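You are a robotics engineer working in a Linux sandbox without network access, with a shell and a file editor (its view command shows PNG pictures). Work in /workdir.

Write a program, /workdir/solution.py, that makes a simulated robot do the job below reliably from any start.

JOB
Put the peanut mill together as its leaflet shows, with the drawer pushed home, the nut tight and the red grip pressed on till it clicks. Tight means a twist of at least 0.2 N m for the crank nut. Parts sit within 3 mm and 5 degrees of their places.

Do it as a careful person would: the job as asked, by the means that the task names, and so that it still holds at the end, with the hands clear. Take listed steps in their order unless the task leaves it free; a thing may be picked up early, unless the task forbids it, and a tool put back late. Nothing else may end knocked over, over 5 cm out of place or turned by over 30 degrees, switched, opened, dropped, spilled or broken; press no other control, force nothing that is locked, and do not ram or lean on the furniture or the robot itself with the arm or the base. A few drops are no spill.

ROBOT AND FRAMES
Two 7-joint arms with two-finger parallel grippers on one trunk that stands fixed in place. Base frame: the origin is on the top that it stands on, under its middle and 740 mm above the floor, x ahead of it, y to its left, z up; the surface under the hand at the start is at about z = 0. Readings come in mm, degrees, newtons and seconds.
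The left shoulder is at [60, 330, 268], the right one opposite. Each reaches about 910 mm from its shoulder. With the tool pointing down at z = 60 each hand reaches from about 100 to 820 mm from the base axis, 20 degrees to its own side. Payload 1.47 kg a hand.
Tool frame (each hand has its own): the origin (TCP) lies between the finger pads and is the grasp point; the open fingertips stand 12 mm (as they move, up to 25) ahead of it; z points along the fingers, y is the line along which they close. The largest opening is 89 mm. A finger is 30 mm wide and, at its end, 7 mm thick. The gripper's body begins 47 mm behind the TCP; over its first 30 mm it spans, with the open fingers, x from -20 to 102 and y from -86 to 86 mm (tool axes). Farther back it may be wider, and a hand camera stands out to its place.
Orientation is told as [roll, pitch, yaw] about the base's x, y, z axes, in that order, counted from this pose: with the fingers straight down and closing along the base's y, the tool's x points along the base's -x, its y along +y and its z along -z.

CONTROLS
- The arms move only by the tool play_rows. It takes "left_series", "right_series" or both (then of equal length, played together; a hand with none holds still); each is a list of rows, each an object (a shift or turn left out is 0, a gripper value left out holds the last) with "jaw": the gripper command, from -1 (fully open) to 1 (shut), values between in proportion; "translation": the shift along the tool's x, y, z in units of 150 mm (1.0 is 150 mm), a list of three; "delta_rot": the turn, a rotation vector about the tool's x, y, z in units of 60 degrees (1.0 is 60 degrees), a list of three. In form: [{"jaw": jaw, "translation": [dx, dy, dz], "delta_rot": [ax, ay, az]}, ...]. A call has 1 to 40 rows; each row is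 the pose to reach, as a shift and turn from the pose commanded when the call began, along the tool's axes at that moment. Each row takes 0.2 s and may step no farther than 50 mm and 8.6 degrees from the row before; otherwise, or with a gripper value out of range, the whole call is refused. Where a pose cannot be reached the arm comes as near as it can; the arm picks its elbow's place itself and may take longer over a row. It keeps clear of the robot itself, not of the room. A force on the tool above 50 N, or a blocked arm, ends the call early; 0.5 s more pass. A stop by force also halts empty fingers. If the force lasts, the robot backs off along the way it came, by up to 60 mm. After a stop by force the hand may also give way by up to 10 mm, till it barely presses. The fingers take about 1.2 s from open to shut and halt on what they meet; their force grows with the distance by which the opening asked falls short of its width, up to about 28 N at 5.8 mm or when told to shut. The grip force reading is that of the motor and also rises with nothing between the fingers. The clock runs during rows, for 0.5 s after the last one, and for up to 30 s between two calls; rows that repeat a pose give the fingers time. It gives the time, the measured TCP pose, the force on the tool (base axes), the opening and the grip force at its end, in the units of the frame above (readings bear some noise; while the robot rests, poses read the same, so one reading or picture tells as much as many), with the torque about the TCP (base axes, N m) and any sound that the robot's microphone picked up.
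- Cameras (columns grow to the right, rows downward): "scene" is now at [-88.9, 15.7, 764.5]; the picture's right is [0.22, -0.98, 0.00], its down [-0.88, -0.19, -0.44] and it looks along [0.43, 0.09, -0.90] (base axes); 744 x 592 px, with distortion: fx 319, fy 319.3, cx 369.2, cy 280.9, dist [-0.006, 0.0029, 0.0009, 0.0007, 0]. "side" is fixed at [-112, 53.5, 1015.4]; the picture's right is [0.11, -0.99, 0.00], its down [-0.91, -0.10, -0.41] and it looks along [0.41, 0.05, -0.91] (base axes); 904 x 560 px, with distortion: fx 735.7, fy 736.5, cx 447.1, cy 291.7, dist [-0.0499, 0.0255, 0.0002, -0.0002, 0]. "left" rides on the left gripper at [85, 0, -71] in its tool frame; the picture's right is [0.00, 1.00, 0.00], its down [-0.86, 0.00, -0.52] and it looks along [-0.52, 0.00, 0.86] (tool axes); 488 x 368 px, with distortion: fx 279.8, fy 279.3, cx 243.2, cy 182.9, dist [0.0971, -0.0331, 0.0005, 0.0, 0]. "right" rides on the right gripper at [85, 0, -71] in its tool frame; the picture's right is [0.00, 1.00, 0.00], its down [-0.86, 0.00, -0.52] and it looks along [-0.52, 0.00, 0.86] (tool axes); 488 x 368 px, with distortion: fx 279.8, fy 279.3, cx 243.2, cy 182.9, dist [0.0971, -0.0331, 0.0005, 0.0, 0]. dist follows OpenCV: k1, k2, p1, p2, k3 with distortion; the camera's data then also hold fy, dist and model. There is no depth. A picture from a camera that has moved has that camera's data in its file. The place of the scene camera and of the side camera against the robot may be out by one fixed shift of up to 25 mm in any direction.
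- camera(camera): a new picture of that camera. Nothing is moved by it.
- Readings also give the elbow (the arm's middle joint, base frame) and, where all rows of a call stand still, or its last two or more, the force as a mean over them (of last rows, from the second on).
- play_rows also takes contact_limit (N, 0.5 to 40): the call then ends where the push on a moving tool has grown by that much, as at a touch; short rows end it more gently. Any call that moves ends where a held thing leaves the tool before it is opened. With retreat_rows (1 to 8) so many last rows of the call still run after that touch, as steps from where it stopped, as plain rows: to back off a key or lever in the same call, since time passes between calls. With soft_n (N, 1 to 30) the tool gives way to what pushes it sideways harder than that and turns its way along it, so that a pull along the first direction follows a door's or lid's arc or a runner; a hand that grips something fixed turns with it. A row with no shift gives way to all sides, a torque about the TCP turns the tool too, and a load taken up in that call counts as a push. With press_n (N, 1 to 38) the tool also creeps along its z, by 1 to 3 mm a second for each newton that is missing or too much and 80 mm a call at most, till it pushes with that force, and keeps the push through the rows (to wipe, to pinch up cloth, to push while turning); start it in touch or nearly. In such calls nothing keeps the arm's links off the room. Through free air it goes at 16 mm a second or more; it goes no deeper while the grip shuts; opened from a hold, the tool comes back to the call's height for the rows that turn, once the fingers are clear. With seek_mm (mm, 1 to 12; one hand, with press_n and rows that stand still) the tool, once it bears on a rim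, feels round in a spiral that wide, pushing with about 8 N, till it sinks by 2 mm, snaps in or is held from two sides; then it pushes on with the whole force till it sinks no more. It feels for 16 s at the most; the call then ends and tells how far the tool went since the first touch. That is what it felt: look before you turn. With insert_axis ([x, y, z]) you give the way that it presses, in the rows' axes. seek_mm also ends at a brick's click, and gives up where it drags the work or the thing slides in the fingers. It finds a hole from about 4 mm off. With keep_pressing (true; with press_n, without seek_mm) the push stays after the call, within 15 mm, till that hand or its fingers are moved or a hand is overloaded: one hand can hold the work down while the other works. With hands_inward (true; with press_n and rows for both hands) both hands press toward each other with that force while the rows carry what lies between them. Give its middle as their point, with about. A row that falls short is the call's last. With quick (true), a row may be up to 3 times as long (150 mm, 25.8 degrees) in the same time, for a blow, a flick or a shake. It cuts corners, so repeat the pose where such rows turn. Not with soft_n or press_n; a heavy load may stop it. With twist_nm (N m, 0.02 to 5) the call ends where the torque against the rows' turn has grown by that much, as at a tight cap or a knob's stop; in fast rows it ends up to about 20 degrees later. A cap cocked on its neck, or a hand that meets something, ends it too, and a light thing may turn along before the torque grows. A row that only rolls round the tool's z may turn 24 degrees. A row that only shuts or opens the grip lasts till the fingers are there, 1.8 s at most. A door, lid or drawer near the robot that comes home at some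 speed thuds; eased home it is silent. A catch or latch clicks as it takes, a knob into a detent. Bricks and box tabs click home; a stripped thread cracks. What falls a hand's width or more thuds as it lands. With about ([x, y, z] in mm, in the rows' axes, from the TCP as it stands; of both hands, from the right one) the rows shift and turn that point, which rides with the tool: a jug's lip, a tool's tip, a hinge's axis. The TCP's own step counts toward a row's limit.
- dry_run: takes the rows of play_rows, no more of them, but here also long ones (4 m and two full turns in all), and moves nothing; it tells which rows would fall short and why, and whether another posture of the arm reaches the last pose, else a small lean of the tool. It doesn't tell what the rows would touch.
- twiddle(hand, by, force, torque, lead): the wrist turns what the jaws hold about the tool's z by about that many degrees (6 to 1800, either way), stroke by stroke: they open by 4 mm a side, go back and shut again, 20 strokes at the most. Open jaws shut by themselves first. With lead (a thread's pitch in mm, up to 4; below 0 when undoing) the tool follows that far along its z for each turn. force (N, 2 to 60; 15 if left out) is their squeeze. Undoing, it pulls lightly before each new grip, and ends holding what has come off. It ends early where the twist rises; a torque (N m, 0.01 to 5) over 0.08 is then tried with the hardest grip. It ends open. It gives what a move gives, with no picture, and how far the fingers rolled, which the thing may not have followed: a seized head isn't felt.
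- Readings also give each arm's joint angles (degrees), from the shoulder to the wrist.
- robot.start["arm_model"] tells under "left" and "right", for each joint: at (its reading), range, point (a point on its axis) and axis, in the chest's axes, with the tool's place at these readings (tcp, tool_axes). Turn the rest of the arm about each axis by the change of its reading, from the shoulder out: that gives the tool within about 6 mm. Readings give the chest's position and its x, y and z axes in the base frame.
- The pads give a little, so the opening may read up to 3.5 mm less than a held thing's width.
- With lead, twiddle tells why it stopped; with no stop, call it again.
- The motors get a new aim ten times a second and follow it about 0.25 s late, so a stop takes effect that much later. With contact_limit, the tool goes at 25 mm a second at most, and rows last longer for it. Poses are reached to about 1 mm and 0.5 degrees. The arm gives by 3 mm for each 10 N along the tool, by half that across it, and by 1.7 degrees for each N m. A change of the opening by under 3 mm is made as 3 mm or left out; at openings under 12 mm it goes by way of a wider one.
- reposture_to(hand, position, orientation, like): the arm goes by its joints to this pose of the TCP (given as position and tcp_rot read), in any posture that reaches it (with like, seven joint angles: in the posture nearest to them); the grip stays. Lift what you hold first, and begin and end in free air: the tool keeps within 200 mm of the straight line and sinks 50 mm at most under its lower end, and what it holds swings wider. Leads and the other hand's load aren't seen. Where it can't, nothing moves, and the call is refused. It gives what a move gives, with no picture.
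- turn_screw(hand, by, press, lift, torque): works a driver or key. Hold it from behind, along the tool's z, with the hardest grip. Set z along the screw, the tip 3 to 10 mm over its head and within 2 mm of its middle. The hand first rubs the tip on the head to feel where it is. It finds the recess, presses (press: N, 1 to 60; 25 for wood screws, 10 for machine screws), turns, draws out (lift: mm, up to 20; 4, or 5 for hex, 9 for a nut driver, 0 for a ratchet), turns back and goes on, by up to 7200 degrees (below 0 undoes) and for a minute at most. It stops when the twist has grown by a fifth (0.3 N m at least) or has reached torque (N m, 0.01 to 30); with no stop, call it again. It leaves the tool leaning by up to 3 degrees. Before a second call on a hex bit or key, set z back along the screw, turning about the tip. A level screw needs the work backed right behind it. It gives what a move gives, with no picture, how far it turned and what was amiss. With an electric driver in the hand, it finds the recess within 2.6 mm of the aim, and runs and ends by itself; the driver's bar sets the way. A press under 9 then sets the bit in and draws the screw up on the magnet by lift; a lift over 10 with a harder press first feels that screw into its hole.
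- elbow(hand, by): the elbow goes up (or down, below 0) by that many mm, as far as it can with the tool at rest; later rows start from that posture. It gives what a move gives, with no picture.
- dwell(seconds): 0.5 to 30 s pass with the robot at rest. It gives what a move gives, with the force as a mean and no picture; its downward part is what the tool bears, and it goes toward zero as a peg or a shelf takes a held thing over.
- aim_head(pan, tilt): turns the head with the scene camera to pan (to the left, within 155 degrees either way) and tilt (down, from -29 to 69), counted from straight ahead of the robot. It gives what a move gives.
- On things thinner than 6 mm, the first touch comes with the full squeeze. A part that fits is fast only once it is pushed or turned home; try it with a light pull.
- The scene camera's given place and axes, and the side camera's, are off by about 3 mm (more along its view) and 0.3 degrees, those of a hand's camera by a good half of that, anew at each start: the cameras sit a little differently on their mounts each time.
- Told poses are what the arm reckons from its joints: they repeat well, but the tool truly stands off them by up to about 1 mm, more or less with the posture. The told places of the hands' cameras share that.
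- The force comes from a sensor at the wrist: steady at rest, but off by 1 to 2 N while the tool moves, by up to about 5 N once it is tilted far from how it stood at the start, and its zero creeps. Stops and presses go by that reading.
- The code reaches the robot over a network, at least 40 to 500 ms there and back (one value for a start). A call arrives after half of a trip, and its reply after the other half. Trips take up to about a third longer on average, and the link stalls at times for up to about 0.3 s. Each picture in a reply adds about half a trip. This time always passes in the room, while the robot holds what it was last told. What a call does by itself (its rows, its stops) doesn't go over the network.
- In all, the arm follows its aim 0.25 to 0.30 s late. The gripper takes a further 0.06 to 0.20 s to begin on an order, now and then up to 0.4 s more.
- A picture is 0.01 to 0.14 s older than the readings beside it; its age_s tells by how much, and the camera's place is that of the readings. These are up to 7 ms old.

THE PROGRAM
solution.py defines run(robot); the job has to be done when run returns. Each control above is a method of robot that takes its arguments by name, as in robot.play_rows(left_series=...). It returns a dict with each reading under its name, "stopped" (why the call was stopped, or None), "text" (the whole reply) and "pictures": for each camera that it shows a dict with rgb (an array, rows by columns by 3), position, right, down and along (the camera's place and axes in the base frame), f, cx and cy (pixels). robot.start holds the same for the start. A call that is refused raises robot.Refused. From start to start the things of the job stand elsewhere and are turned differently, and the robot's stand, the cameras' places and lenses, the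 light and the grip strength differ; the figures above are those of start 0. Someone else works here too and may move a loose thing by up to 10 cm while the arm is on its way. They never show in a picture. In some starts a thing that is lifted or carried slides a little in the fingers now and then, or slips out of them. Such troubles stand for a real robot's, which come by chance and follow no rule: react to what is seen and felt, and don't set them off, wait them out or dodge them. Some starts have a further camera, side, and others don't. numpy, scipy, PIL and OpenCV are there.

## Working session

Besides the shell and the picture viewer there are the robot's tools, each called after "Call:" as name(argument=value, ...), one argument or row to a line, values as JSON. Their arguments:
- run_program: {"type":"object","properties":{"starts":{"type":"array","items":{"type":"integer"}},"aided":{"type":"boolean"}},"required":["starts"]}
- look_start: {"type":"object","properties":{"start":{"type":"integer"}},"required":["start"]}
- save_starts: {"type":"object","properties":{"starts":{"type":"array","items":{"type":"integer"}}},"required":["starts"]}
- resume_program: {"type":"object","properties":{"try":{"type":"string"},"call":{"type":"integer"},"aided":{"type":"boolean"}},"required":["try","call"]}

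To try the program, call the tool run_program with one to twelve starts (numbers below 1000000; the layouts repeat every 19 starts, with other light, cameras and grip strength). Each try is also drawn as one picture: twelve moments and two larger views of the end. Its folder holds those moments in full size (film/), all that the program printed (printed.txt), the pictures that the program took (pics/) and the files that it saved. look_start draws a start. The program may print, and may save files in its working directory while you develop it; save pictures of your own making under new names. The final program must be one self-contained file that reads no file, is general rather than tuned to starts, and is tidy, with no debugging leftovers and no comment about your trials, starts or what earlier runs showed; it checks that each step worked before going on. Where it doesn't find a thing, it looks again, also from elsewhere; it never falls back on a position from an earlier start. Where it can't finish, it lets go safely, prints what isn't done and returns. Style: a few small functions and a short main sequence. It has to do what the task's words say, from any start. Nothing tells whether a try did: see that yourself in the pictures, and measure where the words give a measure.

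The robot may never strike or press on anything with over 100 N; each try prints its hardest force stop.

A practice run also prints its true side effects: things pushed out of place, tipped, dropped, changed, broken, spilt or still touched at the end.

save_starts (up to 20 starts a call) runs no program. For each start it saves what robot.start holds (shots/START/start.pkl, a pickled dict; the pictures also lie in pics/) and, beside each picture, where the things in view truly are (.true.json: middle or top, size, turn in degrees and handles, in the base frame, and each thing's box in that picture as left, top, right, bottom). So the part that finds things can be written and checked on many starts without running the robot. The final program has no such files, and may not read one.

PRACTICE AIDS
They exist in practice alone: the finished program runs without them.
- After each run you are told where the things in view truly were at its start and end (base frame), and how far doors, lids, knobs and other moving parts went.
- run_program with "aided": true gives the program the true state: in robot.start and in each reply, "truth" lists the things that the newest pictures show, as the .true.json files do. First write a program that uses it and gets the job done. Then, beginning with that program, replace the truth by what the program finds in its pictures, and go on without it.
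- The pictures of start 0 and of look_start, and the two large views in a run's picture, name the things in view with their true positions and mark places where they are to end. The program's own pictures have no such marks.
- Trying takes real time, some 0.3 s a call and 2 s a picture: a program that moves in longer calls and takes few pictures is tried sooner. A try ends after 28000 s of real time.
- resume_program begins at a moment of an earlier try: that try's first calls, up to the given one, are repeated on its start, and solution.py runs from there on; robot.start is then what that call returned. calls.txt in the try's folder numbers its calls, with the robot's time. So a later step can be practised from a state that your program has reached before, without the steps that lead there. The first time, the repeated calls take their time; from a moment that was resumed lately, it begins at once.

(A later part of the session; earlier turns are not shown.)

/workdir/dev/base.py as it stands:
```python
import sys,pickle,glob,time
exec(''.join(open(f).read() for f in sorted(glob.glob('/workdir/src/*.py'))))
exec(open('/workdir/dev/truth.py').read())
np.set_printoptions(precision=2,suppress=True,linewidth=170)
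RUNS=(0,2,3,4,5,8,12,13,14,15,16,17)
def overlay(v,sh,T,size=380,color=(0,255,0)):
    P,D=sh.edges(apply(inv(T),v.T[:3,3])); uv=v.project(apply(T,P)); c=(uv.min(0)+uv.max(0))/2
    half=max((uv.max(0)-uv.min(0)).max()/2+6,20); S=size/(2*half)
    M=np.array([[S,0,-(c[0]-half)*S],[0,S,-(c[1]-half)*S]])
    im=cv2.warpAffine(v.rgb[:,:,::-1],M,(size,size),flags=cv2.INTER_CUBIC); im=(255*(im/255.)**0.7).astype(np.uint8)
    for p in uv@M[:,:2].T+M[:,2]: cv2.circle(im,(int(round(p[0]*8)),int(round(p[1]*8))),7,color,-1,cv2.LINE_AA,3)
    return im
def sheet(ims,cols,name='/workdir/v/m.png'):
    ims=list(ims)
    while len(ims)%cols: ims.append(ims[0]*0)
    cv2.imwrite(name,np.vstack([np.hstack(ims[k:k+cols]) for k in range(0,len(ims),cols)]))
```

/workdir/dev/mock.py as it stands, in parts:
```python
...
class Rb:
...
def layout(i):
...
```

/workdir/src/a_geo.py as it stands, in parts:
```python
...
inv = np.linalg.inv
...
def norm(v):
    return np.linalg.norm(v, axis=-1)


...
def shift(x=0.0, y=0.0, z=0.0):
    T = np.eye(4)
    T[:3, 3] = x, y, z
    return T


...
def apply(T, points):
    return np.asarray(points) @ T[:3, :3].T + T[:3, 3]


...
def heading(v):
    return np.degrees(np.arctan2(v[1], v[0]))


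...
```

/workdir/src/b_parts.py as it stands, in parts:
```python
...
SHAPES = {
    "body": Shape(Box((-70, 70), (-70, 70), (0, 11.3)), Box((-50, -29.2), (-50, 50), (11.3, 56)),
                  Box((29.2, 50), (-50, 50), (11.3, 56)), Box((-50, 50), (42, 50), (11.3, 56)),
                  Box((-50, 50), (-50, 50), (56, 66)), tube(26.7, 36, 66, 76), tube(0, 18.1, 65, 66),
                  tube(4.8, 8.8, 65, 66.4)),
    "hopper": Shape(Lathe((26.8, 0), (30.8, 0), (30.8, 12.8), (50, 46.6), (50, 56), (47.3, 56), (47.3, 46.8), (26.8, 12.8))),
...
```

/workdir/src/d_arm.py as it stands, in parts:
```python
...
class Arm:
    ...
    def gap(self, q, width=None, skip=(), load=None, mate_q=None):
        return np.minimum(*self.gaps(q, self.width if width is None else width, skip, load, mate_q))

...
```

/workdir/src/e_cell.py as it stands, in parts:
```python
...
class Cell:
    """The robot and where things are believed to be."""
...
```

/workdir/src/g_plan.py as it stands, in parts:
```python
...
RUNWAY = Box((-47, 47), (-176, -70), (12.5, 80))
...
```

Call:
resume_program(
  try="014_start9",
  call=186,
  aided=true,
)

```text
start 9: the program ran to its end; ended at 638 s after 148 calls; force stops 0; side effects: none; picture: runs/032_start9/film.png
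truly, at the start (base frame, mm): peanut mill body middle [360.0, 0.0, 50.0], turned -90.0 degrees; meal drawer middle [283.0, 163.0, 34.0], turned 144.0 degrees; grinding ring middle [259.0, -125.0, 23.0], turned 10.0 degrees; grinding spindle middle [367.0, -344.0, 69.0], turned 72.0 degrees; mill hopper middle [459.0, 330.0, 40.0], turned -153.0 degrees; spindle guide middle [455.0, 155.0, 22.0], turned -90.0 degrees; mill crank middle [430.0, -329.0, 24.0], turned 67.0 degrees; crank nut middle [351.0, -116.0, 19.0], turned 87.0 degrees; crank grip middle [164.0, -352.0, 13.0], turned 73.0 degrees; roast peanut dish middle [452.0, -309.0, 649.0], turned -90.0 degrees; new year tray board middle [560.0, -153.0, 626.0], turned -90.0 degrees; peanut mill board middle [370.0, 0.0, 12.0], turned -90.0 degrees; peanut mill leaflet middle [642.0, 0.0, 133.0], turned -90.0 degrees
truly, at the end (base frame, mm): peanut mill body middle [360.0, 0.0, 50.0], turned -90.0 degrees; meal drawer middle [340.0, 0.0, 46.0], turned -90.0 degrees; grinding ring middle [360.0, 1.0, 89.0], turned 30.0 degrees; grinding spindle middle [360.0, 1.0, 126.0], turned 81.0 degrees; mill hopper middle [360.0, 1.0, 116.0], turned 151.0 degrees; spindle guide middle [360.0, 1.0, 147.0], turned -120.0 degrees; mill crank middle [360.0, 34.0, 171.0], turned 91.0 degrees; crank nut middle [360.0, 1.0, 179.0], turned 61.0 degrees; crank grip middle [359.0, 69.0, 186.0], turned 109.0 degrees; peanut mill board middle [370.0, 0.0, 12.0], turned -90.0 degrees; peanut mill leaflet middle [642.0, 0.0, 133.0], turned -90.0 degrees
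.91   0.54 159.37] tilt 3.8 yaw 89.2
 TRUE spindle(-0 -1 57.5 t1 y169) guide(-2 -1 124.8 t0 y-30) crank(-0 -1 146.6 t1 y179) grip(-71 0 178.0 t1 y-162)
[-72.39  -0.58 179.3 ] tilt 1.6 yaw -150.2
LINE right t=582.2 miss 15.9 [ 1.1 -2.  -3. ] stopped in row 8 (right hand): the force on the tool changed by as much as was asked; the commanded pose now lies on the row's line, as far along as the tool got {"right joints allow a turn about the tool's z of": [300.0, -50.0], 'stopped in row 8 (right hand)': "the force on the tool changed by as much as was asked; the commanded pose now lies on the row's line, as far along as the tool got"}
down           t=582 p=[368.2  55.9 217.9] F=[ 1.1 -2.  -3. ] M=[ 0.47  0.28 -0.03] w=27.3 gf=28 stopped in row 8 (right hand): the force on the tool changed by as muc 
168.92816183664246
 TRUE spindle(-0 -1 57.5 t1 y169) guide(-2 -1 124.8 t0 y-30) crank(-0 -1 147.6 t1 y179) grip(-69 0 168.0 t2 y-162)
 TRUE spindle(-0 -1 57.5 t1 y169) guide(-2 -1 124.8 t0 y-30) crank(-0 -1 146.6 t1 y179) grip(-71 0 156.0 t1 y-162)
touch          t=604 p=[359.2  70.7 234.9] F=[ 0.2 -0.4  0. ] M=[ 0.05  0.03 -0.01] w=0.0 gf=23  
[358.6  85.1 142.6] tilt 90.0 yaw -45.0 [-0.2 -0.7 -0.1]
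-7.5 F[ 0. -0.  0.] H[-0. -1.  0.] sag 0.0 {}
-8.6 F[ 0. -0.  0.] H[-0. -1.  0.] sag 0.0 {}
-9.7 F[ 0. -0.  0.] H[-0. -1.  0.] sag 0.0 {}
-10.6 F[ 0. -0.  0.] H[-0. -1.  0.] sag 0.0 {}
-11.5 F[ 0. -0. -0.] H[-0. -1.  0.] sag 0.0 {}
-12.2 F[ 0. -0.  0.] H[-0. -1.  0.] sag 0.1 {}
-12.4 F[ 0. -0.  2.] H[-0. -0.  0.] sag 0.2 {}
-12.7 F[ 0. -0.  4.] H[-0.  0. -0.] sag 0.4 {}
-12.1 F[ 0. -2.  6.] H[-0.  0. -2.] sag -0.1 {}
-12.0 F[ 0. -2.  7.] H[-0.  0. -2.] sag -0.2 {}
-12.1 F[ 0. -2.  8.] H[ 0.  1. -3.] sag -0.1 {}
-12.7 F[-0. -2.  9.] H[ 1.  0. -3.] sag 0.2 {}
-12.8 F[-0. -1. 10.] H[ 0.  0. -4.] sag 0.2 {}
-12.7 F[ 0. -2. 11.] H[ 0.  1. -5.] sag 0.1 {}
-12.7 F[-0. -2. 12.] H[ 0.  2. -6.] sag 0.1 {}
-12.9 F[-1. -2. 14.] H[ 0.  2. -6.] sag 0.3 {}
-13.4 F[-1. -2. 15.] H[ 0.  2. -7.] sag 0.6 {}
-13.9 F[-0. -3. 16.] H[ -0.   2. -10.] sag 0.5 {'heard': 'snap'}
-13.8 F[-1. -4. 18.] H[  0.   1. -14.] sag 0.2 {}
-13.8 F[-1. -4. 19.] H[  1.   1. -14.] sag 0.2 {}
-13.9 F[-1. -4. 20.] H[  1.   2. -15.] sag 0.4 {}
-14.1 F[-1. -4. 21.] H[  1.   2. -15.] sag 0.6 {}
 TRUE spindle(-0 1 57.5 t2 y170) guide(-3 1 125.8 t1 y-30) crank(-1 2 147.2 t2 y180) grip(-71 2 154.0 t2 y-162)
 TRUE spindle(-1 0 57.5 t0 y171) guide(-1 0 124.8 t0 y-30) crank(0 1 147.0 t0 y-179) grip(-69 -1 156.0 t0 y-161)
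```

```bash
cd /workdir; head -22 runs/032_start9/printed.txt | cut -c1-220; ls runs/032_start9; python dev/mont.py 2>&1 | tail -1; cat dev/mont.py
```

```text
1.0 1.0
 TRUE spindle(1 -1 57.5 t2 y169) guide(-2 -1 124.8 t0 y-30) crank(-0 -2 147.2 t2 y179) grip(369 -201 -1.2 t83 y163)
take grip right tilt 37 in part 114 [ 176.39 -365.39   10.75] tilt 82.0 yaw 129.9
  hold grip 0.18 slid 0.49 [ 5.5 -3.8 -4.3] [ -3.   4. -22.]
 held 28.5 [ 5.26 -3.82 -4.52]
  hold grip 0.45 [-0.1 -0.2 -0.7] [-0.  0. -1.]
LINE right t=514.2 miss 4.8 [ 1.8  0.  -2. ] stopped in row 13 (right hand): the force on the tool changed by as much as was asked; the commanded pose now lies on the row's line, as far along as the tool got {"right join
take grip right tilt 22 in part 60 [ 293.93 -161.93   24.26] tilt 81.9 yaw 152.1
  hold grip 0.57 [-0.   0.2  0.3] [ 0. -1.  0.]
 held 27.3 [-0.27  0.18  0.65]
  hold grip 0.54 [0.6 0.2 0.2] [-0.  1. -2.]
  hold grip 0.52 [ 0.  -0.3  0.6] [0. 1. 1.]
[357.91   0.54 159.37] tilt 3.8 yaw 89.2
 TRUE spindle(-0 -1 57.5 t1 y169) guide(-2 -1 124.8 t0 y-30) crank(-0 -1 146.6 t1 y179) grip(-71 0 178.0 t1 y-162)
[-72.39  -0.58 179.3 ] tilt 1.6 yaw -150.2
LINE right t=582.2 miss 15.9 [ 1.1 -2.  -3. ] stopped in row 8 (right hand): the force on the tool changed by as much as was asked; the commanded pose now lies on the row's line, as far along as the tool got {"right join
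down           t=582 p=[368.2  55.9 217.9] F=[ 1.1 -2.  -3. ] M=[ 0.47  0.28 -0.03] w=27.3 gf=28 stopped in row 8 (right hand): the force on the tool changed by as muc 
168.92816183664246
 TRUE spindle(-0 -1 57.5 t1 y169) guide(-2 -1 124.8 t0 y-30) crank(-0 -1 147.6 t1 y179) grip(-69 0 168.0 t2 y-162)
 TRUE spindle(-0 -1 57.5 t1 y169) guide(-2 -1 124.8 t0 y-30) crank(-0 -1 146.6 t1 y179) grip(-71 0 156.0 t1 y-162)
touch          t=604 p=[359.2  70.7 234.9] F=[ 0.2 -0.4  0. ] M=[ 0.05  0.03 -0.01] w=0.0 gf=23  
[358.6  85.1 142.6] tilt 90.0 yaw -45.0 [-0.2 -0.7 -0.1]
calls.txt
film
film.png
o000_hover.jpg
o001_side.jpg
o002_placed.jpg
o003_touch.jpg
o004_pressed.jpg
pics
printed.txt
solution.py
state_grip.pkl
IndexError: list index out of range
import sys
from PIL import Image
out,cols,scale=sys.argv[1],int(sys.argv[2]),float(sys.argv[3])
ims=[Image.open(f).convert('RGB') for f in sys.argv[4:]]
ims=[i.resize((int(i.width*scale),int(i.height*scale)),Image.LANCZOS) for i in ims]
w=max(i.width for i in ims);h=max(i.height for i in ims)
W=Image.new('RGB',(w*cols,h*((len(ims)+cols-1)//cols)))
for k,i in enumerate(ims): W.paste(i,((k%cols)*w,(k//cols)*h))
W.save(out)
```

```bash
cd /workdir; python dev/mont.py v/m.png 2 0.7 runs/032_start9/o00[0124]*.jpg
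```

```text
(no output)
```

View /workdir/v/m.png

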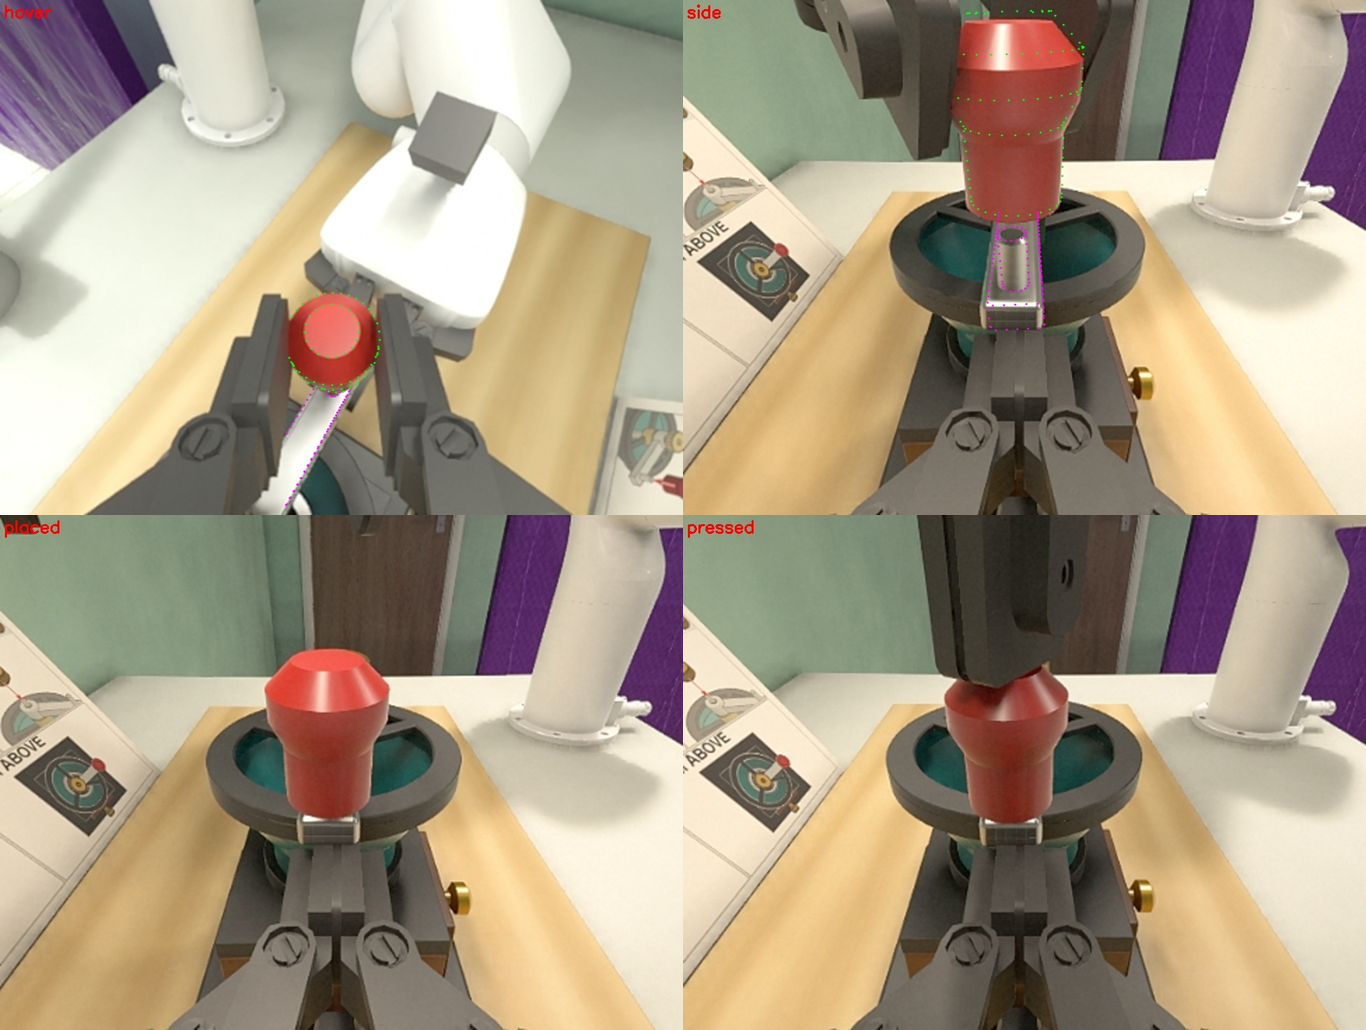

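```bash
cd /workdir/dev; cat > t12.py <<'E'
from mock import *
for i in range(19):
    st,TP=layout(i); rb=Rb(); rb.start=st; c=Cell(rb); c.board=TP.pop('board'); B=TP['body']
    b=inv(c.board)@B; P=apply(B@shift(0,-116,13.5),SHAPES['drawer'].hull)
    g=c.gap(np.c_[P,0*P[:,0]][None]+(0,0,10,0))[0]
    G=apply(TP['grip'],(0,0,18)) if 'grip' in TP else np.zeros(3)
    print(i,'body on board',b[:2,3].round(),'opening towards %.0f'%heading(-B[:,1]),'room %.0f'%g,'in runway',[n for n in TP if n not in('body','drawer') and RUNWAY.gap(apply(inv(B)@TP[n],SHAPES[n].points)).min()<0],'stand' in TP,'grip',G[:2].round(),round(norm(G[:2]-(60,-330))))
E
python t12.py
```

```text
0 body on board [ 11. -35.] opening towards 175 room 24 in runway ['ring'] True grip [ 120. -254.] 97
1 body on board [-10.   0.] opening towards 177 room 24 in runway ['grip'] False grip [228.  24.] 392
2 body on board [  8. -34.] opening towards -0 room 12 in runway [] True grip [232.  14.] 385
3 body on board [ -51. -148.] opening towards 59 room 24 in runway [] True grip [ 173. -337.] 113
4 body on board [ 57. -41.] opening towards 23 room -22 in runway [] True grip [ 162. -130.] 224
5 body on board [  4. -35.] opening towards 78 room 24 in runway [] True grip [203.  62.] 417
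6 body on board [ -2. -42.] opening towards -45 room 24 in runway ['spindle'] False grip [ 267. -312.] 208
7 body on board [ -3. -28.] opening towards -153 room 24 in runway [] True grip [ 142. -181.] 170
8 body on board [ 46. -36.] opening towards -101 room 24 in runway [] True grip [ 117. -218.] 125
9 body on board [-10.   0.] opening towards -180 room 24 in runway [] True grip [ 165. -352.] 107
10 body on board [-10.   0.] opening towards -180 room 24 in runway ['ring'] False grip [181. -66.] 290
11 body on board [  5. -30.] opening towards 77 room 24 in runway [] False grip [ 286. -361.] 228
12 body on board [-33. -41.] opening towards 24 room 24 in runway [] True grip [164. -18.] 329
13 body on board [ -51. -336.] opening towards -128 room 24 in runway [] True grip [225. -63.] 314
14 body on board [ 42. -10.] opening towards -46 room 16 in runway [] True grip [ 226. -308.] 167
15 body on board [ 67. -42.] opening towards -82 room 24 in runway [] True grip [ 175. -195.] 177
16 body on board [-10.   0.] opening towards -180 room 24 in runway ['grip'] True grip [195.  42.] 395
17 body on board [ 53. -31.] opening towards 25 room -17 in runway [] True grip [ 239. -143.] 258
18 body on board [ 37. -41.] opening towards 98 room 24 in runway [] True grip [ 175. -104.] 253
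```

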